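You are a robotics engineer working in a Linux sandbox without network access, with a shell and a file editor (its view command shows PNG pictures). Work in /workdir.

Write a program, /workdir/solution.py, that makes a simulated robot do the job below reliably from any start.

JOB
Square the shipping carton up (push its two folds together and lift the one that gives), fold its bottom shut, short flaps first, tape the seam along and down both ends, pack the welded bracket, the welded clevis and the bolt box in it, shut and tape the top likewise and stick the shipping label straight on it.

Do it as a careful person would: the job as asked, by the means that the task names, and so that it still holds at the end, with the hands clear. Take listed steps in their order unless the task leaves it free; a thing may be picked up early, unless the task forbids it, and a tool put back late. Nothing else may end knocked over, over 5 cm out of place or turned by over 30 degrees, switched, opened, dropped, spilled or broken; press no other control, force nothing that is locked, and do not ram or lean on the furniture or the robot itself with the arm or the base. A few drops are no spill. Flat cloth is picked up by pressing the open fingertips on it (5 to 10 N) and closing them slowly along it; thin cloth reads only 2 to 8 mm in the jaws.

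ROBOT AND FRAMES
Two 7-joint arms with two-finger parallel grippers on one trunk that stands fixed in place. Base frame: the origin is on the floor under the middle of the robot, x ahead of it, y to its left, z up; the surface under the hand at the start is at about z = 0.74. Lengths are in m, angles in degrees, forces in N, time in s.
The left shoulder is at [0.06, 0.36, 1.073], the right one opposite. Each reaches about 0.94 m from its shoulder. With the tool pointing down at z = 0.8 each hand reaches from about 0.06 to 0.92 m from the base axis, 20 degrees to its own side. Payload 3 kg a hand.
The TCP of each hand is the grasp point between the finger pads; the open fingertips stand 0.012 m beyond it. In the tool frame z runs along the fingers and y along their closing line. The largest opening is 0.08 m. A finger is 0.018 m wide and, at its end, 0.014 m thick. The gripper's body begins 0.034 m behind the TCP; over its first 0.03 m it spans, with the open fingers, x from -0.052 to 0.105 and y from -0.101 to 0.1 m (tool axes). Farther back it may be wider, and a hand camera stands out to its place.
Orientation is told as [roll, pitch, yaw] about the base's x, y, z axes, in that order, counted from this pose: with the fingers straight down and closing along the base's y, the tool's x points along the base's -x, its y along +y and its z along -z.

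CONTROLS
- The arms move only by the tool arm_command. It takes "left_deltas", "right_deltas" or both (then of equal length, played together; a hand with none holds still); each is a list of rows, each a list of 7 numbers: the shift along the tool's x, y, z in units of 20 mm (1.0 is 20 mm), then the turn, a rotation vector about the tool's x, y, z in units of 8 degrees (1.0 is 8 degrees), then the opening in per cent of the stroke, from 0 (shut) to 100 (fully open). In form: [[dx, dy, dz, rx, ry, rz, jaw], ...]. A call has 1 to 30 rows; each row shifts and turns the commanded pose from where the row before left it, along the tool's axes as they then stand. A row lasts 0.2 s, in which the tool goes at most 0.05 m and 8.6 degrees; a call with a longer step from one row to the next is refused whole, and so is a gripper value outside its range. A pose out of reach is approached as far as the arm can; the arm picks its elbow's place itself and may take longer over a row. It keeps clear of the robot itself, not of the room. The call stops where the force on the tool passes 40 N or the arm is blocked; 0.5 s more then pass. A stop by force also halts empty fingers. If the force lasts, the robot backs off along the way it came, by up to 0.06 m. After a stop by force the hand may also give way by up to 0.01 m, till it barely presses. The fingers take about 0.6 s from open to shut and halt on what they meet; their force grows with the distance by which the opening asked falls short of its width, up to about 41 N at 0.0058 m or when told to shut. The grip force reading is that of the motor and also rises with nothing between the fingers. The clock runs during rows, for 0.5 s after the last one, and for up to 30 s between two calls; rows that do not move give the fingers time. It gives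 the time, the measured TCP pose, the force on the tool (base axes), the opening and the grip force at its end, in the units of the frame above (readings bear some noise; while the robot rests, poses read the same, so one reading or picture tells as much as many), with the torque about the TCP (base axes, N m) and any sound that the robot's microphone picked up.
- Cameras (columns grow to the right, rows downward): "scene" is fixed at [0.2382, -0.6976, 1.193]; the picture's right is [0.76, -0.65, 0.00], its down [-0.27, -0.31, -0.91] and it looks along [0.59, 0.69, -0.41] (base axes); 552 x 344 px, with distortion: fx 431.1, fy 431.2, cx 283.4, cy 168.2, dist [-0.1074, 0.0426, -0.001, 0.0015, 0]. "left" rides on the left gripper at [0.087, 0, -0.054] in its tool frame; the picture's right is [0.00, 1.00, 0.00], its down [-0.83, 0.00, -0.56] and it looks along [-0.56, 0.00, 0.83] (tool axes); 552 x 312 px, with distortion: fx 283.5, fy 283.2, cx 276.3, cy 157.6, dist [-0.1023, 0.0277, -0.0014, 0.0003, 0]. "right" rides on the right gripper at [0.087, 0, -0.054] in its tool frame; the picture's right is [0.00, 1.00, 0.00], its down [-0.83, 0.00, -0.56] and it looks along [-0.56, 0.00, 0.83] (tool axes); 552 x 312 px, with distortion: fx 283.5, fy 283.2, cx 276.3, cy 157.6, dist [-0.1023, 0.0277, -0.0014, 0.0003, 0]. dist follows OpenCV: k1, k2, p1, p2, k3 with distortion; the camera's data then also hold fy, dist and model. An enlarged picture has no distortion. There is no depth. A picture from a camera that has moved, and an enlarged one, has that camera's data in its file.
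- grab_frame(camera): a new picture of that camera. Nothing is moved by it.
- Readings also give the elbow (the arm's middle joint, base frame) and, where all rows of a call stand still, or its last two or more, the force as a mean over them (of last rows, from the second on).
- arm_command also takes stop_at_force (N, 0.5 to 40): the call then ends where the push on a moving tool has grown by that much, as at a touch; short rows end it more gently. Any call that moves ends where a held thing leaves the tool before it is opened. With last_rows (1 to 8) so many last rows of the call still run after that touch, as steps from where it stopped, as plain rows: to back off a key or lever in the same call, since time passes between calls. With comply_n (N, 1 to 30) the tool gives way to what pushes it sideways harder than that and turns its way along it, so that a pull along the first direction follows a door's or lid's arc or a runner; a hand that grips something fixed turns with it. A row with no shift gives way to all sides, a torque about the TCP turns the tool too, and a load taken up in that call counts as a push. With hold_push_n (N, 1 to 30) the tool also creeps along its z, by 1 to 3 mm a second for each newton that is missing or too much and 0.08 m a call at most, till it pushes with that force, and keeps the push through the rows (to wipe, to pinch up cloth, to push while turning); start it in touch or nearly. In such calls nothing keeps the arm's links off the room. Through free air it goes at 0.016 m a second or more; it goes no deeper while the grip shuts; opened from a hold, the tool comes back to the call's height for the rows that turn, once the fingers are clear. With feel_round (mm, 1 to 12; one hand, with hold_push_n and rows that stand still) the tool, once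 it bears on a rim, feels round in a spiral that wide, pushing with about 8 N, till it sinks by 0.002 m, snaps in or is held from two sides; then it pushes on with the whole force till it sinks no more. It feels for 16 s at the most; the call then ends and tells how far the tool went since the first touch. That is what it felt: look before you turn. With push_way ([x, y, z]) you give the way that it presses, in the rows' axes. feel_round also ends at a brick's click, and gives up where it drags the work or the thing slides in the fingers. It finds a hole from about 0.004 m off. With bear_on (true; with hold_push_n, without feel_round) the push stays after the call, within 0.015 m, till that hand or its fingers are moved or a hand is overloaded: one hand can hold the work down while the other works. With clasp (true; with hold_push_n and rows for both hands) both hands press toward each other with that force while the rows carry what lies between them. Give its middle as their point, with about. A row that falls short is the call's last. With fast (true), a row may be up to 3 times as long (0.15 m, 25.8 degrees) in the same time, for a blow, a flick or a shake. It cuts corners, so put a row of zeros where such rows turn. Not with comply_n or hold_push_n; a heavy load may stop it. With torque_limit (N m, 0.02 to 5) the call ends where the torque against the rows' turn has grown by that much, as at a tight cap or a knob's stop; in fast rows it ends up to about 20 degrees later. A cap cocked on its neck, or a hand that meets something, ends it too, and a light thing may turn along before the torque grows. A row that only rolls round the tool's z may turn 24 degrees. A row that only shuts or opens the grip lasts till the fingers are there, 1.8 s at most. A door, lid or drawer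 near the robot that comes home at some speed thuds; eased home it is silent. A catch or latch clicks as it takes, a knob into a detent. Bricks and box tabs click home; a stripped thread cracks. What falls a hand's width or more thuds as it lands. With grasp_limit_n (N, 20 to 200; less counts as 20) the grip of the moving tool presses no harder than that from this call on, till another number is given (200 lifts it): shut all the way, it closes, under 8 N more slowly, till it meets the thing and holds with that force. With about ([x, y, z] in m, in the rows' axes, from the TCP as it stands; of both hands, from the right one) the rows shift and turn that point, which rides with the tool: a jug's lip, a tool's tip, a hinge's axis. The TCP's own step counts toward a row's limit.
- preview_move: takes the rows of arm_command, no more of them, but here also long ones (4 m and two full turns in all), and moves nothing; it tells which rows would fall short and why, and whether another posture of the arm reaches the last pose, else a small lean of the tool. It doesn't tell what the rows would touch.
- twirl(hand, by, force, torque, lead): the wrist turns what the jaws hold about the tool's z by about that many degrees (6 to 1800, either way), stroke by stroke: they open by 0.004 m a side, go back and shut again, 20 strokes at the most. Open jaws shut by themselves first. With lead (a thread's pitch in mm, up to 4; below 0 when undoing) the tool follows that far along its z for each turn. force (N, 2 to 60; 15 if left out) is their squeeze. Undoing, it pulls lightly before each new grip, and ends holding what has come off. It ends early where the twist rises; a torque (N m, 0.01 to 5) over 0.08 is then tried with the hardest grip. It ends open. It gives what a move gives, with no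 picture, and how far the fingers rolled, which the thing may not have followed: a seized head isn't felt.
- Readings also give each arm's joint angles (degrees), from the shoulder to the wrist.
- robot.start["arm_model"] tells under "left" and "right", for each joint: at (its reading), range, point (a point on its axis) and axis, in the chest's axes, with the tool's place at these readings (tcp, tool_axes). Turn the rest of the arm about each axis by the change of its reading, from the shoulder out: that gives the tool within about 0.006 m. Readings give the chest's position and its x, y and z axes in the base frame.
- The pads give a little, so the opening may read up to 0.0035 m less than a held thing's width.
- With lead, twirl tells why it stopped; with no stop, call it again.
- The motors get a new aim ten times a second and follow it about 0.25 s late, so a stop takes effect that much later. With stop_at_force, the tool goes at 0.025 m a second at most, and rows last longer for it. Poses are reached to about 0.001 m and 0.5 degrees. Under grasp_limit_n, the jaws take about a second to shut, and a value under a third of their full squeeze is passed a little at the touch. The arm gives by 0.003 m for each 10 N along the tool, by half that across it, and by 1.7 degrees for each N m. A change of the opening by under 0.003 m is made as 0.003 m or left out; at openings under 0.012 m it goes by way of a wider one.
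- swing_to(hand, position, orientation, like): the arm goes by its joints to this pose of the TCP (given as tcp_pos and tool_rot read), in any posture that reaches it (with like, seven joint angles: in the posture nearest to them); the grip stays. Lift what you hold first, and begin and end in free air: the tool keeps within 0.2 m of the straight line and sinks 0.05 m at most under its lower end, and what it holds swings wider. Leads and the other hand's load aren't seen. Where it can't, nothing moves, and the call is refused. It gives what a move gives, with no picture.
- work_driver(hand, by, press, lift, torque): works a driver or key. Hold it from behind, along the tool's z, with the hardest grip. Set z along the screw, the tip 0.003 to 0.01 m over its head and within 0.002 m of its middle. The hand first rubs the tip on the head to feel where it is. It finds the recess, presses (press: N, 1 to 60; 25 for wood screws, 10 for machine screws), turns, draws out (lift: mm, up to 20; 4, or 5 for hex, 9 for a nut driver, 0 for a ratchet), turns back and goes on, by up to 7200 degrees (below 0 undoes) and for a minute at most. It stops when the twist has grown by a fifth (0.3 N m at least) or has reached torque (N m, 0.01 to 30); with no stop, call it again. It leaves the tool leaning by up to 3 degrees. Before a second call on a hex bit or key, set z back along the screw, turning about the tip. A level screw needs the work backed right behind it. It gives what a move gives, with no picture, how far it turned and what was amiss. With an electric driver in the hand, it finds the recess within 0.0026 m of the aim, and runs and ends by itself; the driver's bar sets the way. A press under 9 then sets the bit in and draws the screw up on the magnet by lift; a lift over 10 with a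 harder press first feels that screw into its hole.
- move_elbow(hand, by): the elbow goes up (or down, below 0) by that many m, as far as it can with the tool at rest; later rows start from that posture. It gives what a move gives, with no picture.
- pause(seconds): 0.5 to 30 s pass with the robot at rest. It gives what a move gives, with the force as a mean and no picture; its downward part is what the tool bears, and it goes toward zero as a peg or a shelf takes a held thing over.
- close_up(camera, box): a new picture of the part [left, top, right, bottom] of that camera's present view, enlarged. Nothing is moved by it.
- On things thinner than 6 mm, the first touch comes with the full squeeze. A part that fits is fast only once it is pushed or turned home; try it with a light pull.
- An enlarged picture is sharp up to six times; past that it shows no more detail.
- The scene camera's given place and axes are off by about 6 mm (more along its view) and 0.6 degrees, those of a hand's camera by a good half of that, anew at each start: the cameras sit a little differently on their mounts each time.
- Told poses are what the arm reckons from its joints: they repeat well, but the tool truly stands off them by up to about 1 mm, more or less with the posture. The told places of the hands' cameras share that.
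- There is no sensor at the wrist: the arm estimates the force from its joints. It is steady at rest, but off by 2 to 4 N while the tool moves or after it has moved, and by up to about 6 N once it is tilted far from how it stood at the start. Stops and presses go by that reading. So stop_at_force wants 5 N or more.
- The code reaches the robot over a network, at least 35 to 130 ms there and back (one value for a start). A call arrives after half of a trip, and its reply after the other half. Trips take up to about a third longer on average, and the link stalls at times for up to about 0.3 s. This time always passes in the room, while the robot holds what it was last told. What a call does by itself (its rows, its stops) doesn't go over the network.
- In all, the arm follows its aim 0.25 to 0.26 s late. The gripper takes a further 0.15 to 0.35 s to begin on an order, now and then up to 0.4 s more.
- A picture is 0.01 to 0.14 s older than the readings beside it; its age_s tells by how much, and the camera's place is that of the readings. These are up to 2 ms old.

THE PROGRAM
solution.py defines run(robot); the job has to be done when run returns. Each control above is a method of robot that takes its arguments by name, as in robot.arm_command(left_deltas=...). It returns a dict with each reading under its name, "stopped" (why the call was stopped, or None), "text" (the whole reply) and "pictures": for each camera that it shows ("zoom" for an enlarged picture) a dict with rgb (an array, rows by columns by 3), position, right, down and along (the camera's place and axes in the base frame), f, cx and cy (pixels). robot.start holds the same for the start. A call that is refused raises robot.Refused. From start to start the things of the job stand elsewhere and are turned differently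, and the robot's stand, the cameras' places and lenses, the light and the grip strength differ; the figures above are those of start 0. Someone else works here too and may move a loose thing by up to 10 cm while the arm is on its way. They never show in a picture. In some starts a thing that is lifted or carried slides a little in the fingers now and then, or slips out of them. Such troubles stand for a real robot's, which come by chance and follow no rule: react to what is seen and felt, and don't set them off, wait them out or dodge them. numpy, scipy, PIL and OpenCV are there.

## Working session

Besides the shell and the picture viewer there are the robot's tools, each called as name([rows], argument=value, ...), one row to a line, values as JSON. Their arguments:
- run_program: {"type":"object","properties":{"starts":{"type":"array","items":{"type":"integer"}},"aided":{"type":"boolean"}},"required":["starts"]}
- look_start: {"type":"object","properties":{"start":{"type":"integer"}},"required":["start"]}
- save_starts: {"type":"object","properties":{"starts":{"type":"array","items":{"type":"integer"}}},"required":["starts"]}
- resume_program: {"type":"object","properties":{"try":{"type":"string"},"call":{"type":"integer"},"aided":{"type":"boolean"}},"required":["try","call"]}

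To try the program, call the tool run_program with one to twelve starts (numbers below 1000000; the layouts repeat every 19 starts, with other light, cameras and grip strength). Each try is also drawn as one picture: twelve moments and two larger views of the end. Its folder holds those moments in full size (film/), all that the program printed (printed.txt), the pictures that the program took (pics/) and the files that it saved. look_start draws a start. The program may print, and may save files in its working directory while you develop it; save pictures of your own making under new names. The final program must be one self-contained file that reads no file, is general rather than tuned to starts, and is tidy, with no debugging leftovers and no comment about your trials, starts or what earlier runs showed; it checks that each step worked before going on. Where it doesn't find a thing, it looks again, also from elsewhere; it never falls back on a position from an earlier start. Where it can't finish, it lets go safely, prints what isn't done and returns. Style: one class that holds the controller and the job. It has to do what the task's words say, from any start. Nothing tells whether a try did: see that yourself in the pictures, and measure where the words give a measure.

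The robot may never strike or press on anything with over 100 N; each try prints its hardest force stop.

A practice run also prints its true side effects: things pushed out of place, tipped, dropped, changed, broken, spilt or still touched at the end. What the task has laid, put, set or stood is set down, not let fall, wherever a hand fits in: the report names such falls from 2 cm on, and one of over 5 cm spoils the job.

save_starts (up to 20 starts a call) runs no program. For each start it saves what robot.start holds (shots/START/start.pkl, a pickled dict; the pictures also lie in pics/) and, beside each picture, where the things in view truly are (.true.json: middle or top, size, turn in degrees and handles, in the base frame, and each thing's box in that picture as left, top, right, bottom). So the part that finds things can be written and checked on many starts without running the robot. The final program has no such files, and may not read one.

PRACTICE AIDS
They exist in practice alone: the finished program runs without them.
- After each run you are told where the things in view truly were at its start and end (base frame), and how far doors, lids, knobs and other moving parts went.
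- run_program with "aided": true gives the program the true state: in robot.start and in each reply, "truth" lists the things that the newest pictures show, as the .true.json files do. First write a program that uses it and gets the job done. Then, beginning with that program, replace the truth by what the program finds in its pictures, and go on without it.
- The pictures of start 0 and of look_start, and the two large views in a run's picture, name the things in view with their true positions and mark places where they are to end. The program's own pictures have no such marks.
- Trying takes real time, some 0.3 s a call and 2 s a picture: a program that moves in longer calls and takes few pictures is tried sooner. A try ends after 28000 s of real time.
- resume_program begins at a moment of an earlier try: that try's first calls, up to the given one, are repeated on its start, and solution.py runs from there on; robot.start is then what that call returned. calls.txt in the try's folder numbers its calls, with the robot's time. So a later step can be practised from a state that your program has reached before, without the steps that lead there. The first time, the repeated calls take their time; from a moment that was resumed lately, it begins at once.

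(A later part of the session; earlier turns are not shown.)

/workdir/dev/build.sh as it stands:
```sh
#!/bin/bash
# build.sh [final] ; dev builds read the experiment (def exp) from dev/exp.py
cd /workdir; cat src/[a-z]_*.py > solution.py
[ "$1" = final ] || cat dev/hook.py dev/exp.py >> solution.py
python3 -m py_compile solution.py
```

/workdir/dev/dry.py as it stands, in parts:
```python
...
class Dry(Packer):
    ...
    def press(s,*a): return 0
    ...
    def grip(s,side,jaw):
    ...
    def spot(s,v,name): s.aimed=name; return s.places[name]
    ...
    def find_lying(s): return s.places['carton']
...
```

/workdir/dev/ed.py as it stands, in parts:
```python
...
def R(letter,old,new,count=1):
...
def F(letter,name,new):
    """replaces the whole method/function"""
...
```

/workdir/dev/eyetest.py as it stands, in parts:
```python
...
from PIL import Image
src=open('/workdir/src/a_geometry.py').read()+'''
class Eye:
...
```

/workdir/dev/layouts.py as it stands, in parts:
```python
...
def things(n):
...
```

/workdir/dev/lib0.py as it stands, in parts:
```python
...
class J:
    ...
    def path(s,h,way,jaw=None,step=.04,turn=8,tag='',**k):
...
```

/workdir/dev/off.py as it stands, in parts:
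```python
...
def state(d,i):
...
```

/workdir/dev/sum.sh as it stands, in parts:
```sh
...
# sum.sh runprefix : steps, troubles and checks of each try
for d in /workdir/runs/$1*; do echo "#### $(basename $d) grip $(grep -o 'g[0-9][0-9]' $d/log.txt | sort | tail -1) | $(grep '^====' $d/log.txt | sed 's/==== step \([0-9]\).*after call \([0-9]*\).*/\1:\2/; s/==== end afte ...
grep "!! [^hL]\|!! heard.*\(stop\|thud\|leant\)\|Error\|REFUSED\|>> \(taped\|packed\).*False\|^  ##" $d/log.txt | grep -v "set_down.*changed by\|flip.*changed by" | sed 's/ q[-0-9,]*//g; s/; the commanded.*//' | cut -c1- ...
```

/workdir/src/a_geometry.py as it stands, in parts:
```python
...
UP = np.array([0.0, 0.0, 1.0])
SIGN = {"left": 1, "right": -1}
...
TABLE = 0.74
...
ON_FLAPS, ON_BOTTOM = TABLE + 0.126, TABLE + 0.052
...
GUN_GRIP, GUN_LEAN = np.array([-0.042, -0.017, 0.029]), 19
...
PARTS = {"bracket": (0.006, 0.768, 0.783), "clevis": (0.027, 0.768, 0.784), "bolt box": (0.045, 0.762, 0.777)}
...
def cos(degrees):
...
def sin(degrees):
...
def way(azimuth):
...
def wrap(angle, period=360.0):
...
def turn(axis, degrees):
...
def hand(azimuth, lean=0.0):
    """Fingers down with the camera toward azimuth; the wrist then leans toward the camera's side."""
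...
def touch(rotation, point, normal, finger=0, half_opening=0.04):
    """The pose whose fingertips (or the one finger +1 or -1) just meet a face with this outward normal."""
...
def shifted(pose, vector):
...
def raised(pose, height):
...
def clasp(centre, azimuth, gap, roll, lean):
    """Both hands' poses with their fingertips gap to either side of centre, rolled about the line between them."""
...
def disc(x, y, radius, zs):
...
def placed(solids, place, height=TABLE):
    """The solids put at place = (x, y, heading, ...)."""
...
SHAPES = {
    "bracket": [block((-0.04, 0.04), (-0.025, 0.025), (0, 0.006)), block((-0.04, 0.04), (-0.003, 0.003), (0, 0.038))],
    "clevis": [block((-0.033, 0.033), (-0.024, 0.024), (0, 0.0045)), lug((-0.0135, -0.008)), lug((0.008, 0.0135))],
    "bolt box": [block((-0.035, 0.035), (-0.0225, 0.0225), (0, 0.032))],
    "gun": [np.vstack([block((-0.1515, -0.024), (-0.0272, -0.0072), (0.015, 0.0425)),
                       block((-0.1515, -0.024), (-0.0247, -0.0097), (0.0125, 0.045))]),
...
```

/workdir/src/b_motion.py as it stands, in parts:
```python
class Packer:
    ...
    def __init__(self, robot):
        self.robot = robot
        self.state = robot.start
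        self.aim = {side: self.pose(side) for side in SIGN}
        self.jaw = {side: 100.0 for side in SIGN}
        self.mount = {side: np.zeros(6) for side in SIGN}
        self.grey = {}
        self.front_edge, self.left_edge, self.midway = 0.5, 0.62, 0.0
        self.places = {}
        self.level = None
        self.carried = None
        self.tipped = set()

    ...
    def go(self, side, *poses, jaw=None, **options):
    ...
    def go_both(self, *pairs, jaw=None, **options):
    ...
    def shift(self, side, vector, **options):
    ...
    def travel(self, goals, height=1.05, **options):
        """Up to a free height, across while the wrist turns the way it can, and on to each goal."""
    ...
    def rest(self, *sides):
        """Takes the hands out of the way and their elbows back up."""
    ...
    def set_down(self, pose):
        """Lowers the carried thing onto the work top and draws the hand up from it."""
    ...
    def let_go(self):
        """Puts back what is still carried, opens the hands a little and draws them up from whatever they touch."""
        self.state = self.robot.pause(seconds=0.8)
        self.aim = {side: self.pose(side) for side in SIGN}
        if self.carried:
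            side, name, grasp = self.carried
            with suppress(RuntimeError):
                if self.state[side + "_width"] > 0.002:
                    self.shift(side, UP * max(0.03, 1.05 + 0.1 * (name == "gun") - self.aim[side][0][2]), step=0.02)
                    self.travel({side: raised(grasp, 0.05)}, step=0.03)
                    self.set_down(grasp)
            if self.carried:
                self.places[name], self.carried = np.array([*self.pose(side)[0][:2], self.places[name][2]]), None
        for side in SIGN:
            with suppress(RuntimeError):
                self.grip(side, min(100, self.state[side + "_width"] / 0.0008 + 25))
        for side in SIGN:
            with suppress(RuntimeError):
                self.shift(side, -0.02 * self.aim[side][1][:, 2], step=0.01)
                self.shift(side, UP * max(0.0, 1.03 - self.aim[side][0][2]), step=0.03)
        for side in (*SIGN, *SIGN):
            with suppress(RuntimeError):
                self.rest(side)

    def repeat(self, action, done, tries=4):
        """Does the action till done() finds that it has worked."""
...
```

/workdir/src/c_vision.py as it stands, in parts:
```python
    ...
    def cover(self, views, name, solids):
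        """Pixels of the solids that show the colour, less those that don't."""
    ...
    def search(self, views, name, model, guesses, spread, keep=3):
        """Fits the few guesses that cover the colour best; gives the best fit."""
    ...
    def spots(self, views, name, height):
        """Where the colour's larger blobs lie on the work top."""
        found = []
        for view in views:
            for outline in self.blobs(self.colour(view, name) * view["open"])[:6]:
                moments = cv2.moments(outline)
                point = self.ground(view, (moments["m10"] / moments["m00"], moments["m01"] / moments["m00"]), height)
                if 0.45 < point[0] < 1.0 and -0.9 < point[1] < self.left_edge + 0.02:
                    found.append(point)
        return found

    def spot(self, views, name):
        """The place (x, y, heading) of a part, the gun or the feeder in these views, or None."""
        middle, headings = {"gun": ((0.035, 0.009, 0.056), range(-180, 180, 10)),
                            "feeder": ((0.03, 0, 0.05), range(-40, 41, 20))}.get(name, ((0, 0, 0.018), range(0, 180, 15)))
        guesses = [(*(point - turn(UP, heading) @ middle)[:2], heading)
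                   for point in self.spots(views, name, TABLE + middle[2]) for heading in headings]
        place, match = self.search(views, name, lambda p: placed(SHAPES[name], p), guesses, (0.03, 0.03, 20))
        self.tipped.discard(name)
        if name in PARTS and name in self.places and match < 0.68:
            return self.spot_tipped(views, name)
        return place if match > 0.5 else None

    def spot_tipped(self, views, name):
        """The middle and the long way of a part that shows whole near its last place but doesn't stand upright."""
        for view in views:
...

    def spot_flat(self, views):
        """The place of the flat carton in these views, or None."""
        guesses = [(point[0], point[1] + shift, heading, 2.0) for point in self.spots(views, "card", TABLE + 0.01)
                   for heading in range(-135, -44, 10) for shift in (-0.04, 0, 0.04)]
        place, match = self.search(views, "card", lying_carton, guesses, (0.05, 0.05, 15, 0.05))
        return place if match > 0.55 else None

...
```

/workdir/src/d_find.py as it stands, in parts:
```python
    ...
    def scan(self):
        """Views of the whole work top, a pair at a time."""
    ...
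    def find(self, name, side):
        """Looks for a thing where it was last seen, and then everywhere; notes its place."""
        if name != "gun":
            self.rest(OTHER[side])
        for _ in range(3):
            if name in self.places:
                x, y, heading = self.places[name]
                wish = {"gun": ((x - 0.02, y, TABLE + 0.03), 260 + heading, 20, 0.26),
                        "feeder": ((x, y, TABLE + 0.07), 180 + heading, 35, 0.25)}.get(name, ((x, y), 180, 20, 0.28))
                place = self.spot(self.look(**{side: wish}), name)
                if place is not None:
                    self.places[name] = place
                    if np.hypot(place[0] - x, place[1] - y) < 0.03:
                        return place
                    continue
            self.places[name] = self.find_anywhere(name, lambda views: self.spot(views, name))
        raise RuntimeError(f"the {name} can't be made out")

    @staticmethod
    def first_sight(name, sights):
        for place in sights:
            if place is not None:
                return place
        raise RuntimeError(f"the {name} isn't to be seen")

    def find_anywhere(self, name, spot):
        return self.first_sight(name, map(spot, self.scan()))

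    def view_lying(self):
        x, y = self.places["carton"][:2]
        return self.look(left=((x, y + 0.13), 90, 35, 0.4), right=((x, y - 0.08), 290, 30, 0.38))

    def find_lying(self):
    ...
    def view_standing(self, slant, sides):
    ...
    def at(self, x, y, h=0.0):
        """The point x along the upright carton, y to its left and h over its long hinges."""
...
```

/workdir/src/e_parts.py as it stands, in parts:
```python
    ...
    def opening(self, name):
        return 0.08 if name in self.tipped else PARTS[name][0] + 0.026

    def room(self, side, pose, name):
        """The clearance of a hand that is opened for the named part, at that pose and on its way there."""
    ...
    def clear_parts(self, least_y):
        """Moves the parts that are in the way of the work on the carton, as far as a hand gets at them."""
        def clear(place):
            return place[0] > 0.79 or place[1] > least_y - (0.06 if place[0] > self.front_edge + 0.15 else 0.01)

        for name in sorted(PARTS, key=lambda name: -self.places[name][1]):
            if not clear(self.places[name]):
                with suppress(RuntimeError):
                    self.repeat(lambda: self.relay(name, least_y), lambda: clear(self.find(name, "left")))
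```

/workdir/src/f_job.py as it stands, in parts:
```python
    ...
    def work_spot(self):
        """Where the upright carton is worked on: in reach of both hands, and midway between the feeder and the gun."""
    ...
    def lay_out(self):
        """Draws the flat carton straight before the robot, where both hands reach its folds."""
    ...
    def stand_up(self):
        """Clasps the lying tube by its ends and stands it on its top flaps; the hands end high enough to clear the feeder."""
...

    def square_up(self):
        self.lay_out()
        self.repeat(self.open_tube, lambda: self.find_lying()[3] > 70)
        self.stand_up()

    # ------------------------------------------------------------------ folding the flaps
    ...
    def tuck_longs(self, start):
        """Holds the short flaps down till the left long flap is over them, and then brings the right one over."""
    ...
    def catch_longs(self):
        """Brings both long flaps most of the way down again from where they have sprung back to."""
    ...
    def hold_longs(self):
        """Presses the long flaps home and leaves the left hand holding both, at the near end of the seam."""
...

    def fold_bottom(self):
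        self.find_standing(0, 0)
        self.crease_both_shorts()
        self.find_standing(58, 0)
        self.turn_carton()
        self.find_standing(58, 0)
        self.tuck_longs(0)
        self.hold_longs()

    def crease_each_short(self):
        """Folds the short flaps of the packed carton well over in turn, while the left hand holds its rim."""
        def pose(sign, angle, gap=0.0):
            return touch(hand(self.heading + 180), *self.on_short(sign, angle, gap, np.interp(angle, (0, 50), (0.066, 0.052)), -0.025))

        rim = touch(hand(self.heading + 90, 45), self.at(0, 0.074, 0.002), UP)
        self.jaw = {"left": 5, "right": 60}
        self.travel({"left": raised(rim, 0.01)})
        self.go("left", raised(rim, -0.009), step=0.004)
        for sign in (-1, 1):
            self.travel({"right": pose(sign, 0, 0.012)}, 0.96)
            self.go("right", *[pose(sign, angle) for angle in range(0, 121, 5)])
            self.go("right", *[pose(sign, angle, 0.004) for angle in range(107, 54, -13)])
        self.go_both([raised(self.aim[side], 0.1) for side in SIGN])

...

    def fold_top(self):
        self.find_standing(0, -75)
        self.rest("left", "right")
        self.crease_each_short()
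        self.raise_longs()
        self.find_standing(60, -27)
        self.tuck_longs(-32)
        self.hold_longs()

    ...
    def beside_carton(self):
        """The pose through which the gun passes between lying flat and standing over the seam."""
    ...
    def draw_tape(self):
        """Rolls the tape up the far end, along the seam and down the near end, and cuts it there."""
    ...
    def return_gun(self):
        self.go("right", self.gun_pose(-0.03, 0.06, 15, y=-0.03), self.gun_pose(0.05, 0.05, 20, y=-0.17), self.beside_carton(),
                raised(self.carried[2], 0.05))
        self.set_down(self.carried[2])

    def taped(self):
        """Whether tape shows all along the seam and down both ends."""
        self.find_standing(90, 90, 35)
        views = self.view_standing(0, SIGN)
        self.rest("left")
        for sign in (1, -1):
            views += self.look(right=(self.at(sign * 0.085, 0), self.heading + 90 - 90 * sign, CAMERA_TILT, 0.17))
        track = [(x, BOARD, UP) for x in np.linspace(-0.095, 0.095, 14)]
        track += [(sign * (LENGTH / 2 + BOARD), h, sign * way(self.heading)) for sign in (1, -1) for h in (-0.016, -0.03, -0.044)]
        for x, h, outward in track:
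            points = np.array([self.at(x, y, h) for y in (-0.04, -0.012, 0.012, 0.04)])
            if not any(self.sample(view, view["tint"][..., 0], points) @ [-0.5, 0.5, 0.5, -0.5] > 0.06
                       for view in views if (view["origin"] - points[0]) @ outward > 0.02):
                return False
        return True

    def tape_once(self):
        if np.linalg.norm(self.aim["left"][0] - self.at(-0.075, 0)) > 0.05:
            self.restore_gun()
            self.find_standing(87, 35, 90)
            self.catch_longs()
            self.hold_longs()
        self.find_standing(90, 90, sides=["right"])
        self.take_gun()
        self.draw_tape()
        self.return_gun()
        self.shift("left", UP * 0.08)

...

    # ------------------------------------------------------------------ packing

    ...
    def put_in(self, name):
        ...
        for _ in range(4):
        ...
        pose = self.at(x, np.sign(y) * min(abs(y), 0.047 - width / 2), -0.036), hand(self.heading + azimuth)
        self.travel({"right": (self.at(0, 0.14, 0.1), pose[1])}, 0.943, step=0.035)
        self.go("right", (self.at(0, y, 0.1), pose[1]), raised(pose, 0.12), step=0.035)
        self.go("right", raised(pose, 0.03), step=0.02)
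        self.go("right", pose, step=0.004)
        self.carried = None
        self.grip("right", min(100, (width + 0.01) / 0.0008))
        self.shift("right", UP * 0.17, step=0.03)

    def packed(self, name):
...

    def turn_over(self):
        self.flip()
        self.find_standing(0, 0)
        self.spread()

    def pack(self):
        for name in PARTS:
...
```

View /workdir/out/a.png

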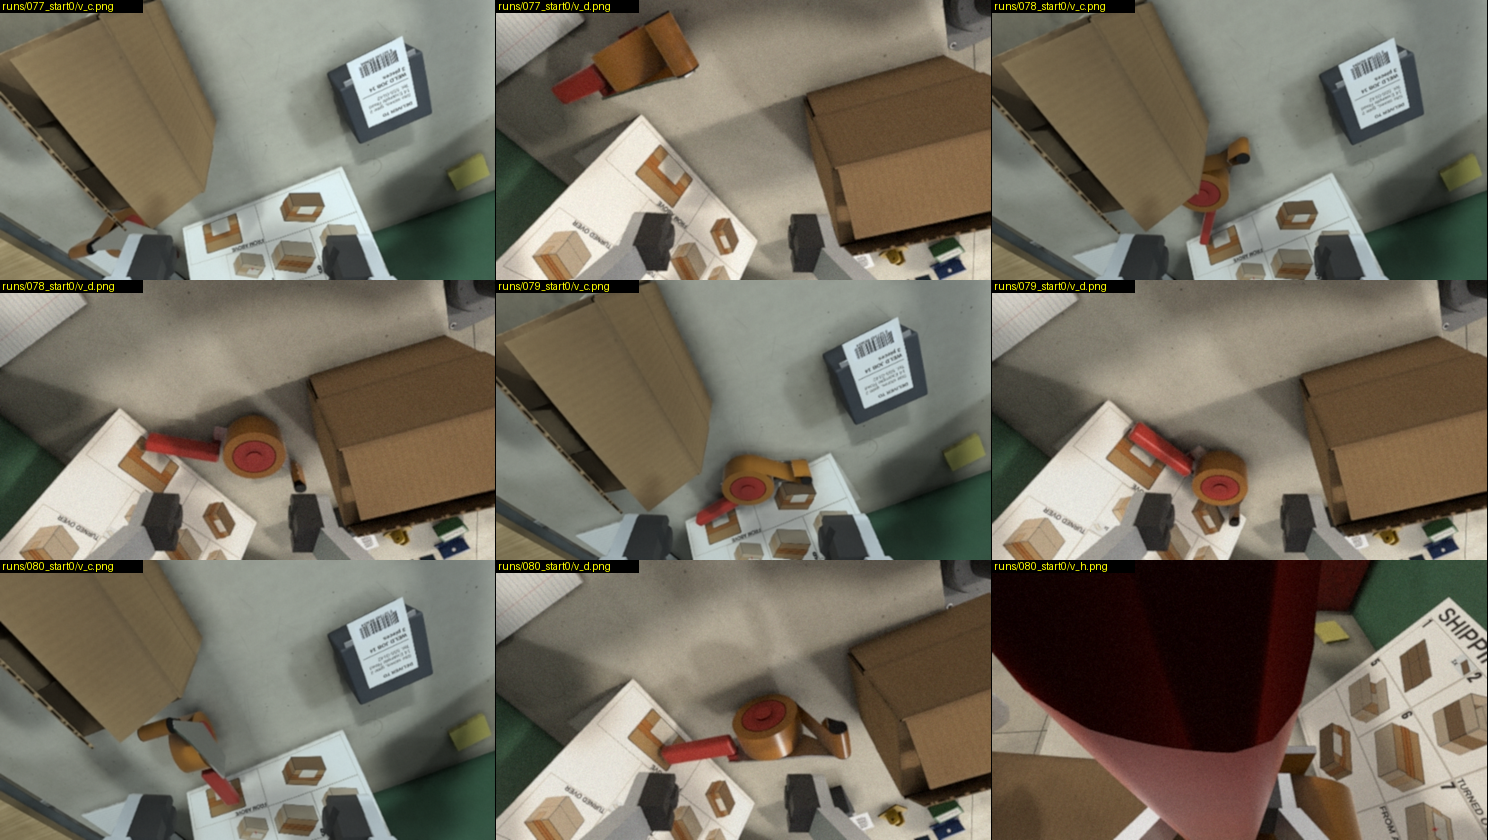

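```bash
cd /workdir; for s in 194 207; do echo == $s; grep -n "cut_tape\|return_gun\|take_gun\|LET GO\|set_down" runs/082_start$s/log.txt | sed 's/ q[-0-9,]*//g' | cut -c1-230 | tail -22; done; python3 -c "
import sys; sys.path.insert(0,'dev')
from layouts import things
for n in range(19):
    t=things(n)
    g=t['red tape gun']; print(n,g['centre'],g['yaw'], [k for k in t if 'carton' not in k] if n<3 else '')
"
```

```text
== 194
470:#393 777 draw_tape/cut_tape R 458,-228,945 F-0,1,-6 w23.6g25
471:#394 778 draw_tape/cut_tape R 457,-228,953 F-1,4,-6 w23.6g25
472:#395 780 draw_tape/cut_tape R 471,-230,956 F-1,3,-6 w23.6g25
474:#397 788 tape_once/return_gun R 712,-600,817 F-1,-0,-5 w22.0g25 !! heard: snap
475:#398 789 return_gun/set_down R 713,-599,780 F0,1,-5 w22.0g25
476:#399 790 return_gun/set_down R 713,-599,770 F-0,-1,2 w22.0g25
477:#400 792 set_down/grip R 713,-600,771 F-0,1,1 w48.1
478:#401 794 return_gun/set_down R 713,-600,867 F1,-0,0 w48.1
524:#438 861 take_gun/travel R 712,-600,830 F0,-1,-1 w80.0
525:#439 864 tape_once/take_gun R 713,-601,771 F1,0,1 w80.0
526:#440 866 take_gun/grip R 712,-600,770 F-0,0,-1 w22.0g24
527:#441 867 tape_once/take_gun R 713,-601,800 F-1,1,-4 w22.0g25
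552:#466 924 draw_tape/cut_tape R 468,-240,938 F-1,3,-6 w23.0g26
553:#467 926 draw_tape/cut_tape R 478,-241,940 F-6,2,-3 w23.0g25
554:#468 926 draw_tape/cut_tape R 475,-240,943 F-1,2,-6 w23.0g25
555:#469 928 draw_tape/cut_tape R 484,-241,947 F-11,4,-3 w23.0g26
556:#470 929 draw_tape/cut_tape R 468,-239,938 F1,2,-6 w23.0g25
557:#471 931 draw_tape/cut_tape R 480,-240,942 F-13,2,-2 w23.0g25
558:#472 932 draw_tape/cut_tape R 483,-241,950 F-1,3,-6 w23.0g26
559:#473 934 draw_tape/cut_tape R 493,-242,954 F-13,4,0 w23.2g25
561:#475 942 tape_once/return_gun R 713,-590,839 F-1,1,-1 w0.0g19 !! heard: snap stopped in row 24 (right hand): the held thing left the tool; the commanded pose is now the measured one
562:  !! LET GO     ^^^^^^^^^^^^^^^^^^^^^^^^^^^^^^
== 207
177:#151 283 draw_tape/cut_tape R 446,-239,1014 F-6,1,-5 w22.1g32
178:#152 284 draw_tape/cut_tape R 445,-239,1018 F-1,-1,-6 w22.1g32
179:#153 286 draw_tape/cut_tape R 455,-240,1022 F-8,1,-4 w22.2g33 !! heard: snap
181:#155 294 tape_once/return_gun R 697,-639,857 F0,-1,0 w0.0g25 !! stopped in row 24 (right hand): the held thing left the tool; the commanded pose is now the measured one
182:  !! LET GO     ^^^^^^^^^^^^^^^^^^^^^^^^^^^^^^
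272:#223 424 relay/set_down L 575,169,780 F0,-1,-1 w5.9g32
273:#224 425 relay/set_down L 575,170,767 F3,-2,-2 w5.9g32
274:#225 426 set_down/grip L 575,170,767 F3,-1,1 w31.8
275:#226 427 relay/set_down L 575,170,866 F1,0,1 w31.8
403:#332 660 take_gun/travel R 681,-583,829 F1,0,-0 w80.0
404:#333 663 tape_once/take_gun R 682,-582,770 F0,1,1 w80.0
405:#334 664 take_gun/grip R 681,-582,769 F-1,2,2 w21.9g32
406:#335 665 tape_once/take_gun R 681,-582,797 F0,1,-6 w21.9g32
431:#360 721 draw_tape/cut_tape R 440,-232,940 F-0,-1,-6 w21.9g32
432:#361 722 draw_tape/cut_tape R 450,-233,941 F-4,1,-7 w22.6g32 !! heard: rip
433:#362 723 draw_tape/cut_tape R 448,-233,946 F1,-1,-6 w22.1g32
434:#363 724 draw_tape/cut_tape R 457,-234,948 F-7,0,-5 w22.4g32 !! heard: snap
436:#365 732 tape_once/return_gun R 682,-582,817 F1,1,-4 w21.9g32
437:#366 733 return_gun/set_down R 682,-582,778 F1,2,-6 w21.9g32
438:#367 734 return_gun/set_down R 683,-582,769 F0,3,1 w21.9g32
439:#368 737 set_down/grip R 682,-582,770 F1,2,-0 w47.8
440:#369 738 return_gun/set_down R 682,-582,866 F2,2,-1 w47.8Traceback (most recent call last):
  File "<string>", line 6, in <module>
    g=t['red tape gun']; print(n,g['centre'],g['yaw'], [k for k in t if 'carton' not in k] if n<3 else '')
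      ~^^^^^^^^^^^^^^^^
KeyError: 'red tape gun'
```

```bash
cd /workdir; grep -B1 "left the tool" runs/0[5-8]*/log.txt | sed 's/ q[-0-9,]*//g; s/; the commanded.*//; s/runs\///; s/log.txt.//; s/(\(right\|left\) hand): the held thing left the tool//' | grep -v "^--" | cut -c1-150; grep -o "'[a-z ]*'" <(python3 -c "
import sys; sys.path.insert(0,'dev')
from layouts import things
print([k for k in things(1)])") | tr '\n' ' '; sed -n 1,30p dev/layouts.py
```

```text
057_start57/  T a0 ([0.63, -0.258, 0.866], -10.0, 90) {'left bottom': 89.7, 'left wall': 87.4, 'front bottom': 90.0, 'back bottom': 90.0, 'back wall':
057_start57/#131 254  R 837,-214,1121 F1,-0,-2 w0.0 !! heard: thud stopped in row 3 
057_start57/    raise RuntimeError(self.state["stopped"] or "a pose is out of reach")
057_start57/RuntimeError: stopped in row 3 
059_start57/  T a4s ([0.63, -0.258, 0.866], -10.0, 90) {} [('red tape gun', [0.746, -0.455, 0.96], 10.0, 10)] L [-0.7, 0.1, 9.9] R [-0.5, -1.1, -5.2]
059_start57/#140 251  R 686,-471,963 F1,-1,-1 w0.0g18 !! stopped in row 2 
059_start57/    raise RuntimeError(self.state["stopped"] or "a pose is out of reach")
059_start57/RuntimeError: stopped in row 2 
060_start103/@ 139 grip gun:-53,18,0 t0 w21.9 g44 bra:3,-0,10 t0 w6.0 g44
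060_start103/#99 141  R 678,-507,866 F1,0,1 w0.0g32 !! stopped in row 4 
060_start103/@ 141 stopped in row 4 ; the comma gun:-45,9,96 t0 w0.0 g32 bra:3,-0,10 t0 w6.0 g44
060_start106/#12 22 pick L 762,276,797 F2,1,-4 w27.9g22
060_start106/#13 23  L 762,276,918 F1,-0,1 w0.0g17 !! heard: thud stopped in row 3 
060_start106/@ 23 stopped in row 3 ; the comman gun:99,42,248 t0 w79.9 g0 cle:1,1,159 t0 w0.0 g17
060_start106/#60 80 pick/grip L 760,277,768 F-0,1,1 w27.9g22
060_start106/#61 81 pick L 760,276,798 F1,1,-0 w0.0g16 !! stopped in row 3 
060_start106/@ 81 stopped in row 3 ; the comman gun:-54,16,100 t0 w79.9 g0 cle:-1,0,39 t0 w0.0 g16
060_start107/@ 41      gun:-48,18,22 t24 w22.1 g24 cle:1,0,9 t0 w28.1 g24
060_start107/#30 44  L 716,169,930 F1,-0,-2 w28.1g24 R 745,-632,931 F-0,-2,0 w0.0g18 !! stopped in row 11 
060_start107/@ 44 stopped in row 11 ; the comm gun:-2,-32,162 t0 w0.0 g18 cle:0,1,8 t0 w28.1 g24
060_start107/#80 114 pick/grip L 714,170,769 F0,-0,2 w28.1g24
060_start107/#81 116 pick L 714,169,799 F1,-0,0 w17.2 !! stopped in row 3 
060_start107/@ 116 stopped in row 3 ; the comman gun:-54,18,100 t0 w79.9 g0 cle:1,-1,40 t0 w17.2 g1
060_start107/#84 116  L 714,169,796 F1,1,1 w0.0g19 !! stopped in row 1 
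060_start107/    raise RuntimeError(self.state["stopped"] or "a pose is out of reach")
060_start107/RuntimeError: stopped in row 3 
060_start107/    raise RuntimeError(self.state["stopped"] or "a pose is out of reach")
060_start107/RuntimeError: stopped in row 1 
060_start108/#11 18 pick/grip L 609,266,769 F-1,0,-2 w27.9g27
060_start108/#12 20 pick L 609,265,799 F2,2,-2 w0.0g21 !! stopped in row 3 
060_start108/@ 20 stopped in row 3 ; the comman gun:44,62,244 t0 w80.1 g0 cle:-1,1,40 t0 w0.0 g21
069_start57/#230 472 relay/pick L 705,285,796 F1,-1,-1 w27.8g23
069_start57/#231 475 relay/travel L 578,160,798 F-0,-1,1 w0.0g18 !! stopped in row 10 
069_start57/    raise RuntimeError(self.state["stopped"] or "a pose is out of reach")
069_start57/RuntimeError: stopped in row 10 
082_start192/#230 441 repeat/put_in R 723,-249,927 F2,2,-0 w2.6g8
082_start192/#231 441 repeat/put_in R 723,-249,922 F-0,2,2 w0.0g24 !! stopped in row 1 
082_start192/    raise RuntimeError(self.state["stopped"] or "a pose is out of reach")
082_start192/RuntimeError: stopped in row 1 
082_start192/#277 526 put_in/pick R 649,242,808 F3,2,-2 w44.5g31
082_start192/#278 527 put_in/travel R 649,242,930 F2,3,1 w0.0g23 !! stopped in row 4 
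082_start192/    raise RuntimeError(self.state["stopped"] or "a pose is out of reach")
082_start192/RuntimeError: stopped in row 4 
082_start193/#264 499 put_in/pick R 572,183,814 F-0,0,-4 w27.6g24
082_start193/#265 501 put_in/travel R 571,184,890 F-1,-1,0 w0.0g17 !! stopped in row 3 
082_start193/    raise RuntimeError(self.state["stopped"] or "a pose is out of reach")
082_start193/RuntimeError: stopped in row 3 
082_start194/#245 474 put_in/pick R 574,197,814 F-0,0,-3 w27.7g25
082_start194/#246 475 put_in/travel R 572,197,922 F-1,-1,-1 w0.0g19 !! stopped in row 4 
082_start194/    raise RuntimeError(self.state["stopped"] or "a pose is out of reach")
082_start194/RuntimeError: stopped in row 4 
082_start194/#474 937 tape_once/draw_tape R 509,-243,1051 F-1,3,-6 w22.6g25
082_start194/#475 942 tape_once/return_gun R 713,-590,839 F-1,1,-1 w0.0g19 !! heard: snap stopped in row 24 
082_start194/    raise RuntimeError(self.state["stopped"] or "a pose is out of reach")
082_start194/RuntimeError: stopped in row 24 
082_start207/#154 288 tape_once/draw_tape R 478,-244,1126 F0,-1,-7 w21.9g31
082_start207/#155 294 tape_once/return_gun R 697,-639,857 F0,-1,0 w0.0g25 !! stopped in row 24 
082_start207/    raise RuntimeError(self.state["stopped"] or "a pose is out of reach")
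082_start207/RuntimeError: stopped in row 24 
'shipping carton' 'welded bracket' 'shipping carton inside' 'welded clevis' 'bolt box' 'shipping label' 'shipping carton back bottom flap' 'shipping carton front bottom flap' 'shipping carton left bottom flap' 'shipping carton right bottom flap' 'shipping carton back wall' 'shipping carton left wall' 'shipping carton left top flap' 'shipping carton back top flap' 'shipping carton front top flap' import json,glob,numpy as np,cv2
from PIL import Image
def things(n):
    T={}
    for f in sorted(glob.glob(f'/workdir/shots/{n}/pics/*.true.json')):
        d=json.load(open(f))
        for t in (d if isinstance(d,list) else d.get('things',d)): T[t['name']]=t
    return T
if __name__=='__main__':
    ims=[]
    for n in range(19):
        T=things(n); S=330; im=np.full((int(.55*S),int(1.35*S),3),255,np.uint8)
        P=lambda x,y:(int((.5-y)*S),int((1.0-x)*S))
        for x in(.52,.6,.7,.8,.9): cv2.line(im,P(x,.5),P(x,-.85),(225,225,225))
        for y in np.arange(-.8,.5,.1): cv2.line(im,P(.45,y),P(1,y),(150,150,150) if abs(y)<.01 else (225,225,225))
        row=f'{n:2d} '
        for k,col in(('shipping carton',(170,120,50)),('welded bracket',(0,0,255)),('welded clevis',(200,180,0)),('bolt box',(0,160,0)),('label feeder',(0,0,0)),('shipping label',(255,0,255)),('tape gun',(255,0,0))):
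            t=next((v for m,v in T.items() if m==k or (k=='tape gun' and 'gun' in m and 'size' in v)),None)
            if t is None: row+='   ?  |'; continue
            c=np.array(t['centre'][:2]); a=np.radians(t['yaw']); u=np.array([np.cos(a),np.sin(a)]); v=np.array([-u[1],u[0]]); L,W=t['size'][:2]
            if k=='shipping carton': c=c+u*.075; L,W=.37,.251
            cv2.polylines(im,[np.array([P(*(c+i*u*L/2+j*v*W/2)) for i,j in((1,1),(1,-1),(-1,-1),(-1,1))])],True,col)
            if k!='shipping label': row+='%.2f %5.2f %4.0f |'%(*t['centre'][:2],t['yaw'])
        print(row); cv2.putText(im,str(n),(3,15),0,.5,(0,0,0)); cv2.rectangle(im,(0,0),(im.shape[1]-1,im.shape[0]-1),(0,0,0)); ims.append(im)
    ims+= [ims[0]*0]*2
    Image.fromarray(np.vstack([np.hstack(ims[i:i+3]) for i in range(0,21,3)])).save('/workdir/out/a.png')
```

```bash
cd /workdir; for s in 193 207; do grep -A1 ">> find_standing" runs/082_start$s/log.txt | grep -v "^--" | python3 -c "
import sys,re
L=sys.stdin.read().split('\n')
for a,b in zip(L[::2],L[1::2]):
    m=re.search(r'\{.*\}',b); d=eval(m.group(0)) if m else {}
    a=re.sub(r'(\.\d)\d+(?=[ \]])',r'\1',re.sub(r'\[ *0\.\d+ +-0\.\d+','[',a[19:])); a=re.sub(' +',' ',a)
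    print(a,'|',' '.join(k.split()[0][0]+k.split()[1][0]+':%.0f'%v for k,v in sorted(d.items(),key=lambda kv:kv[0].split()[::-1]) if 'wall' not in k))
"; echo; done
```

```text
(0, 0) [ -90.0 89.2] [-2.3 0.2 -0.5 -0.0] match 0.85 | bb:0 fb:0 lb:0 rb:-0 lt:0 rt:-0
(58, 0) [ -90.1 87.8] [60.2 -1.3 59.3 -1.4] match 0.93 | bb:-1 fb:-1 lb:59 rb:60 lt:0 rt:-0
(58, 0) [ -7.8 86.4] [56.2 -0.9 56.0 -0.8] match 0.95 | bb:-1 fb:-0 lb:59 rb:60 bt:1 ft:0
(90, 90) [ -7.2 86.7] [ 90. 100.9 93.0 92.7] match 0.82 | bb:90 fb:90 lb:90 rb:90 bt:2 ft:4 lt:0
(90, 90, 35) [ -7.8 86.9] [85.5 81.3 85.7 81.8 ] match 0.88 | bb:90 fb:90 lb:90 rb:90 bt:2 ft:1
(0, 0) [ -8.5 92.2] [0.2 1.2 0.2 0.2] match 0.93 | bb:90 fb:90 bt:1 ft:1 lt:0 rt:-0
(0, -75) [ -8.7 92.4] [ 0.1 -74.2 -0.1 -74.4 ] match 0.89 | bb:90 fb:90 bt:-74 ft:-73 lt:0 rt:-0
(0, -75) [ -8.9 92.1] [ 0.0 -74.5 0.0 -74.1 ] match 0.86 | bb:90 fb:90 bt:-74 ft:-73 lt:0 rt:-0
(0, -75) [ -8.9 91.9 ] [ 0.1 -74.7 0.0 -73.9] match 0.84 | bb:90 fb:90 bt:-74 ft:-73 lt:0 rt:-0
(0, -75) [ -9.1 92.0] [ 0.0 -73.8 0.1 -74.1] match 0.85 | bb:90 fb:90 bt:-74 ft:-73 lt:0 rt:-0
(0, -75) [ -9.1 92.1 ] [ -0.0 -74.0 0.0 -74.0] match 0.87 | bb:90 fb:90 bt:-74 ft:-73 lt:0 rt:-0
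(60, -27) [ -9.0 92.3 ] [ 57.7 -27.3 57.6 -30.3] match 0.98 | bb:90 fb:90 bt:-27 ft:-30 lt:60 rt:60
(90, 90) [ -9.0 92.8] [ 90. 103.1 91.7 89.7] match 0.99 | bb:90 fb:90 lb:90 rb:90 bt:90 ft:90 lt:90 rt:90
(90, 90, 35) [ -5.4 92.0] [82.6 79.9 89.7 80.3] match 0.90 | bb:90 fb:90 bt:90 ft:90 lt:90 rt:90
(87, 35, 90) [ -5.2 91.7] [82.9 81.0 82.9 80.1] match 0.90 | bb:90 fb:90 bt:90 ft:90 lt:90 rt:90
(90, 90) [ -5.4 92.5] [ 90. 100.4 91.1 90. ] match 0.98 | bb:90 fb:90 lb:90 rb:90 bt:90 ft:90 lt:90 rt:90
(90, 90, 35) [ -5.5 91.9] [82.7 92.3 85.5 78.4] match 0.89 | bb:90 fb:90 bt:90 ft:90 lt:90 rt:90

(0, 0) [ -90.9 90.1] [-1.4 -0.0 -0.5 0.3] match 0.93 | bb:0 fb:0 lb:0 rb:-0 ft:0 lt:0 rt:-0
(58, 0) [ -89.6 87.5] [57.6 0.0 56.6 -0.4] match 0.94 | bb:-0 fb:-0 lb:60 rb:59 ft:-0 lt:0 rt:-0
(58, 0) [ -8.2 86.9] [57.7 0.0 56.3 -0.8] match 0.95 | bb:-0 fb:-0 lb:60 rb:59 bt:1 ft:-0 lt:0
(90, 90) [ -7.1 86.8] [90. 99.4 92.1 93.0] match 0.85 | bb:90 fb:90 lb:90 rb:90 bt:1 ft:4 lt:0
(90, 90, 35) [ -8.0 87.2] [79.0 81.7 85.9 82.4] match 0.83 | bb:90 fb:90 lb:90 rb:90 bt:2 ft:2
(0, 0) [ -8.5 92.5] [0.1 0.9 0.2 0.2] match 0.98 | bb:90 fb:90 bt:1 ft:1 lt:0 rt:-0
(0, -75) [ -8.9 92.4] [ 0.2 -74.3 -0.0 -73.9] match 0.96 | bb:90 fb:90 bt:-74 ft:-73 lt:0 rt:-0
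(0, -75) [ -9.0 92.3 ] [ 0.1 -74.9 -0.1 -73.9] match 0.92 | bb:90 fb:90 bt:-74 ft:-73 lt:0 rt:-0
(0, -75) [ -9.3 92.3] [ 0.0 -74.0 -0.1 -73.9] match 0.91 | bb:90 fb:90 bt:-74 ft:-73 lt:0 rt:-0
(0, -75) [ -9.3 92.2] [ 0.0 -74.4 -0.1 -73.9] match 0.92 | bb:90 fb:90 bt:-74 ft:-73 lt:0 rt:-0
(60, -27) [ -9.6 92.6] [ 58.4 -27.0 58.4 -28.8] match 0.99 | bb:90 fb:90 bt:-27 ft:-28 lt:58 rt:59
(90, 90) [ -9.3 92.6] [90. 99.9 91.3 90.4] match 0.99 | bb:90 fb:90 lb:90 rb:90 bt:90 ft:90 lt:90 rt:90
(90, 90, 35) [ -9.5 92.2] [85.9 81.4 89.3 80.9] match 0.93 | bb:90 fb:90 bt:90 ft:90 lt:90 rt:90
```

```bash
cd /workdir/dev && cat > /tmp/e1.py <<'EOF'
from ed import *
# ---- finding
R('d','''    @staticmethod
    def first_sight(name, sights):
        for place in sights:
            if place is not None:
                return place
        raise RuntimeError(f"the {name} isn't to be seen")

    def find_anywhere(self, name, spot):
        return self.first_sight(name, map(spot, self.scan()))
''','''    def find_anywhere(self, name, spot):
        for views in self.scan():
            place = spot(views)
            if place is not None:
                return place
        raise RuntimeError(f"the {name} isn't to be seen")
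''')
R('d','260 + heading, 20, 0.26','260 + wrap(heading, 180), 20, 0.26')
F('d','find_standing','''
    def find_standing(self, *stands, sides=SIGN):
        """Notes the place of the upright carton; stands are likely angles of its (short, long) flaps. Gives the flaps' angles."""
        x, y, heading = self.places["carton"][:3]
        guesses = [(x + dx, y + dy, heading + turned, 90, *stand, *stand) for stand in stands
                   for dx in (0, -0.05, 0.05) for dy in (0, -0.05, 0.05) for turned in (0, -20, 20)]
        views = []
        for slant in (0, 35, -35):
            views += self.view_standing(slant, sides)
            values, match = self.search(views, "card", self.standing_carton, guesses, (0.03, 0.03, 10, 4, 15, 15, 15, 15))
            if match > 0.65 and len(views) > 1:
                self.places["carton"] = values[:4]
                return values[4:]
        raise RuntimeError("the upright carton can't be made out")
''')
R('c','''if 0.45 < point[0] < 1.0 and''','''if 0.45 < point[0] < (1.2 if name == "gun" else 1.0) and''')
R('c','''        if name in PARTS and name in self.places and match < 0.68:
            return self.spot_tipped(views, name)
''','''        if name in PARTS and name in self.places and match < 0.68:
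            return self.spot_tipped(views, name)
        if name == "gun" and self.gun_home is not None and match > 0:
            if self.cover(views, name, placed(SHAPES[name][1:], place)) < 0 or match < 0.6:
                return self.spot_fallen_gun(views)
''')
R('c','''    def spot_flat(self, views):''','''    def spot_fallen_gun(self, views):
        """The place of a gun whose hub doesn't face up, by its handle and the end of that which the roll is on."""
        def handle(place):
            return placed(SHAPES["gun"][:1], place)

        def around(point, heading):
            return np.array([*(point - handle((0, 0, heading))[0].mean(axis=0))[:2], heading])

        guesses = [around(point, heading) for point in self.spots(views, "gun", TABLE + 0.03) for heading in range(0, 180, 10)]
        place, match = self.search(views, "gun", handle, guesses, (0.03, 0.03, 20))
        if match < 0.3:
            return None
        self.tipped.add("gun")
        return max((around(handle(place)[0].mean(axis=0), wrap(place[2] + half)) for half in (0, 180)),
                   key=lambda each: self.cover(views, "tape", placed([disc(0.036, -0.03, 0.05, (0, 0.07))], each)))

    def spot_flat(self, views):''')
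# ---- moving
R('b','''        self.carried = None
        self.tipped = set()
''','''        self.carried = None
        self.gun_home = None
        self.tipped = set()
''') if False else R('a','''        self.carried = None
        self.tipped = set()
''','''        self.carried = None
        self.gun_home = None
        self.tipped = set()
''') if 'self.tipped = set()' in open('/workdir/src/a_geometry.py').read() else R('b','''        self.carried = None
        self.tipped = set()
''','''        self.carried = None
        self.gun_home = None
        self.tipped = set()
''')
R('b','''            with suppress(RuntimeError):
                if self.state[side + "_width"] > 0.002:
                    self.shift(side, UP * max(0.03, 1.05 + 0.1 * (name == "gun") - self.aim[side][0][2]), step=0.02)
                    self.travel({side: raised(grasp, 0.05)}, step=0.03)
                    self.set_down(grasp)
            if self.carried:
''','''            if self.state[side + "_width"] > 0.002:
                with suppress(RuntimeError):
                    self.shift(side, [0, -0.15, 0.02] if name == "gun" else UP * max(0.03, 0.96 - self.aim[side][0][2]), step=0.02)
                with suppress(RuntimeError):
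                    if name == "gun":
                        self.go(side, self.beside_carton())
                    self.travel({side: raised(grasp, 0.05)}, 0.0 if name == "gun" else 0.96, step=0.03)
                    self.set_down(grasp)
            if self.carried:
''')
R('e','''        return 0.08 if name in self.tipped else PARTS[name][0] + 0.026''','''        return 0.04 if name == "gun" else 0.08 if name in self.tipped else PARTS[name][0] + 0.026''')
# ---- job
import glob
job = 'e' if 'def square_up' in open(glob.glob('/workdir/src/e_*')[0]).read() else 'f'
R(job,'''    def square_up(self):
        self.lay_out()
        self.repeat(self.open_tube, lambda: self.find_lying()[3] > 70)
        self.stand_up()
''','''    def stands(self):
        """Whether the tube has come to stand; else notes where it lies."""
        if self.level:
            with suppress(RuntimeError):
                self.find_standing((0, 0))
                return True
        self.level = None
        self.find_lying()
        return False

    def square_up(self):
        self.lay_out()
        self.repeat(self.open_tube, lambda: self.find_lying()[3] > 70)
        self.repeat(self.stand_up, self.stands, 3)
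''')
F('f','fold_bottom','''
    def in_place(self, *stands, sides=SIGN):
        """Whether the upright carton is found at the work spot."""
        self.find_standing(*stands, sides=sides)
        return np.all(np.abs(self.work_spot() - self.places["carton"][:3]) < [0.014, 0.03, 6])

    def fold_bottom(self):
        self.repeat(self.crease_both_shorts, lambda: self.find_standing((58, 0), (0, 0))[::2].min() > 40)
        self.repeat(self.turn_carton, lambda: self.in_place((58, 0)))
        self.tuck_longs(0)
        self.hold_longs()
''')
F('f','fold_top','''
    def fold_top(self):
        self.find_standing((0, -75))
        self.repeat(self.crease_each_short, lambda: self.find_standing((60, -75), (0, -75))[::2].min() > 40)
        self.repeat(self.raise_longs, lambda: self.find_standing((60, -27), (60, -75))[1::2].min() > -42)
        self.tuck_longs(-32)
        self.hold_longs()
''')
R('f','''        rim = touch(hand(self.heading + 90, 45), self.at(0, 0.074, 0.002), UP)
''','''        rim = touch(hand(self.heading + 90, 45), self.at(0, 0.074, 0.002), UP)
        self.rest("left", "right")
''')
F('f','take_gun','''
    def grip_handle(self, grasp):
        self.jaw["right"] = 100
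        self.travel({"right": raised(grasp, 0.06)}, 0.92)
        if self.go("right", grasp, stop_at_force=12) or abs(self.grip("right", 0) - 0.022) > 0.003:
            raise RuntimeError("the tape gun's handle isn't in the jaws")

    def take_gun(self):
        """Grips the gun by its handle and lifts it."""
        x, y, heading = self.places["gun"]
        grasp = np.array([x, y, TABLE]) + turn(UP, heading) @ GUN_GRIP, hand(heading + 180, GUN_LEAN)
        self.grip_handle(grasp)
        self.carried, self.gun_home = ("right", "gun", grasp), self.places["gun"]
        self.shift("right", UP * 0.03, step=0.015)

    def drag_gun(self):
        """Presses two fingertips on the roll and slides the gun toward its place; one on edge is then tipped over."""
        roll = np.array([0.036, -0.03 if "gun" in self.tipped else 0.009, 0.058])
        start, goal = (placed([roll], place)[0] for place in (self.places["gun"], self.gun_home))
        miss = np.clip(wrap(self.gun_home[2] - self.places["gun"][2]), -100, 100)
        for azimuth, lean, spin in ((235, 0, miss), (270, 0, miss / 2), (225, 25, 0), (260, 25, 0), (375, -55, 0), (350, -55, 0)):
            poses = [touch(hand(azimuth + spin * (t - 0.5), lean), start + (goal - start) * [t * t, t, 0], UP)
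                     for t in np.linspace(0, 1, 9)]
            if all(self.room("right", pose, "gun") > 0.002 for pose in poses):
                break
        else:
            raise RuntimeError("the tape gun lies out of reach")
        self.jaw["right"] = 50
        self.travel({"right": raised(poses[0], 0.07)})
        self.go("right", raised(poses[0], -0.012), stop_at_force=6)
        top = self.aim["right"][0][2] - poses[0][0][2]
        top -= self.press("right", self.aim["right"], 9)
        self.go("right", *[raised(pose, top) for pose in poses], step=0.012)
        if top > 0.025:
            self.shift("right", [0, -0.06, -0.005], step=0.01)
        self.shift("right", UP * 0.06)
        self.places["gun"] = np.array([*self.gun_home[:2], self.places["gun"][2] + spin])
        return top > 0.025

    def turn_gun_over(self):
        """Lifts the upturned gun by its tail, so that it hangs, gives it a half turn and lays it down again."""
        def pose(slope, azimuth, lean):
            return head + 0.288 * (UP * sin(slope) - way(heading) * cos(slope)), hand(heading + azimuth, lean)

        head, heading = placed([GUN_GRIP + [0.194, 0, 0]], self.places["gun"])[0], self.places["gun"][2]
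        self.grip_handle(pose(0, 360, -30))
        self.go("right", *[pose(slope, 360, -30) for slope in range(10, 61, 10)], step=0.03)
        self.travel({"right": raised(pose(70, 180, 35), 0.02)}, 1.07)
        self.go("right", *[pose(slope, 180, 35) for slope in range(70, -1, -5)], step=0.015)
        self.grip("right", 60)
        self.shift("right", UP * 0.1)

    def restore_gun(self):
        """Brings a gun that has slipped back to where it was taken from, hub up."""
        def step():
            if (not near() or "gun" in self.tipped) and self.drag_gun():
                return
            self.find("gun", "right")
            if near() and "gun" in self.tipped:
                self.turn_gun_over()

        def near():
            miss = self.gun_home - self.places["gun"]
            return np.hypot(*miss[:2]) < 0.025 and abs(wrap(miss[2])) < 12

        def restored():
            self.find("gun", "right")
            return near() and "gun" not in self.tipped

        if self.gun_home is not None and not restored():
            self.repeat(step, restored, 8)
        self.gun_home = None
''')
R('f','''        self.set_down(self.carried[2])

    def taped''','''        self.set_down(self.carried[2])
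        self.gun_home = None

    def taped''')
R('f','''self.find_standing(90, 90, 35)''','''self.find_standing((90, 90), (90, 35))''')
s=open('/workdir/src/f_job.py').read()
a=s.index('    def tape_once(self):'); b=s.index('    # ------------------------------------------------------------------ packing')
s=s[:a]+'''    def holds_flaps(self):
        return np.linalg.norm(self.aim["left"][0] - self.at(-0.075, 0)) < 0.05

    def tape_once(self):
        if not (self.holds_flaps() and self.in_place((90, 90), sides=["right"])):
            self.restore_gun()
            if not self.in_place((87, 35), (90, 90)):
                self.repeat(self.slide_home, lambda: self.in_place((87, 35), (90, 90)), 3)
            self.catch_longs()
            self.hold_longs()
            self.find_standing((90, 90), sides=["right"])
        self.find("gun", "right")
        if not self.holds_flaps():
            raise RuntimeError("the flaps have sprung up")
        self.take_gun()
        self.draw_tape()
        self.return_gun()
        self.shift("left", UP * 0.08)

    def tape(self):
        self.repeat(self.tape_once, self.taped, 6)
        with suppress(RuntimeError):
            self.restore_gun()

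'''+s[b:]
open('/workdir/src/f_job.py','w').write(s)
F('f','flip','''
    def clasp_walls(self, centre):
        """Comes down on both sides of the upright carton and clasps its long walls."""
        def hold(height, gap):
            return clasp(centre + UP * height, self.heading + 90, gap, 0, -60)

        self.rest("left", "right")
        self.jaw = dict.fromkeys(SIGN, 60)
        self.travel({side: (self.at(0, 0.22 * sign, 0.12), hand(180 + 55 * sign)) for side, sign in SIGN.items()})
        self.go_both(hold(0.15, 0.14), hold(0, 0.095))
        self.go_both(hold(0, 0.072), step=0.003)

    def unclasp(self, level):
        """Lets go of the carton at the work spot."""
        self.level, self.places["carton"] = level, np.array([*self.work_spot(), 90.0])
        for aside, up, step in ((0.028, 0, 0.005), (0.03, 0.15, 0.045)):
            self.go_both([shifted(self.aim[side], way(self.heading + 90) * aside * sign + UP * up) for side, sign in SIGN.items()], step=step)

    def slide_home(self):
        """Clasps a carton that has been pushed aside and slides it back to the work spot."""
        x, y, heading = self.work_spot()
        self.clasp_walls(self.at(0, 0, -0.02))
        self.go_both(clasp(np.array([x, y, self.at(0, 0, -0.018)[2]]), heading + 90, 0.072, 0, -60), step=0.008)
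        self.unclasp(self.level)

    def flip(self):
        """Clasps the carton by its long walls and turns it end over end onto its taped bottom."""
        goal = self.work_spot()
        start = self.at(0.02, 0) * [1, 1, 0] + UP * 0.845
        high, end = (np.array([*goal[:2], height]) - way(goal[2]) * 0.02 for height in (0.945, 0.827))

        def hold(centre, roll, heading=goal[2]):
            return clasp(centre, heading + 90, 0.072, -roll, np.interp(roll, (0, 90, 120, 180), (-60, -80, -90, -135)))

        self.clasp_walls(start)
        self.go_both(hold(start + UP * 0.05, 0, self.heading), hold(high, 0), step=0.02)
        self.go_both(*[hold(high, roll) for roll in range(5, 181, 5)])
        self.go_both(hold(end + UP * 0.02, 180), step=0.015)
        self.go_both(hold(end - UP * 0.004, 180), step=0.003, stop_at_force=6)
        self.unclasp(ON_BOTTOM)
''')
R('f','''        self.find_standing(0, -75)
        for _ in range(4):''','''        self.find_standing((0, -75))
        for _ in range(4):''')
R('f','''        self.travel({"right": (self.at(0, 0.14, 0.1), pose[1])}, 0.943, step=0.035)
        self.go("right", (self.at(0, y, 0.1), pose[1]), raised(pose, 0.12), step=0.035)
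        self.go("right", raised(pose, 0.03), step=0.02)
        self.go("right", pose, step=0.004)
''','''        self.travel({"right": (self.at(x / 2, 0.18, 0.085), pose[1])}, 0.928, step=0.035)
        self.go("right", (self.at(x, 0.04, 0.06), pose[1]), *[raised(pose, height) for height in (0.03, 0.02, 0.013, 0.008, 0.004, 0)])
''')
F('f','turn_over','''
    def turn_over(self):
        self.flip()
        self.find_standing((0, 0))
        self.repeat(self.spread, lambda: self.find_standing((0, -75), (0, 0))[1::2].max() < -60, 3)
''')
EOF
python3 /tmp/e1.py && cd .. && grep -n "find_standing" src/*.py && dev/build.sh
```

```text
Traceback (most recent call last):
  File "/tmp/e1.py", line 1, in <module>
    from ed import *
ModuleNotFoundError: No module named 'ed'
```

```bash
cd /workdir && cp -r src /tmp/src_before_c11 && cd dev && python3 - < /tmp/e1.py && cd .. && grep -n "find_standing" src/*.py | cut -c1-170 && dev/build.sh
```

```text
src/d_find.py:58:    def find_standing(self, *stands, sides=SIGN):
src/f_job.py:92:                self.find_standing((0, 0))
src/f_job.py:181:        self.find_standing(*stands, sides=sides)
src/f_job.py:185:        self.repeat(self.crease_both_shorts, lambda: self.find_standing((58, 0), (0, 0))[::2].min() > 40)
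src/f_job.py:222:        self.find_standing((0, -75))
src/f_job.py:223:        self.repeat(self.crease_each_short, lambda: self.find_standing((60, -75), (0, -75))[::2].min() > 40)
src/f_job.py:224:        self.repeat(self.raise_longs, lambda: self.find_standing((60, -27), (60, -75))[1::2].min() > -42)
src/f_job.py:379:        self.find_standing((90, 90), (90, 35))
src/f_job.py:403:            self.find_standing((90, 90), sides=["right"])
src/f_job.py:473:        self.find_standing((0, -75))
src/f_job.py:502:        self.find_standing((0, 0))
src/f_job.py:503:        self.repeat(self.spread, lambda: self.find_standing((0, -75), (0, 0))[1::2].max() < -60, 3)
```

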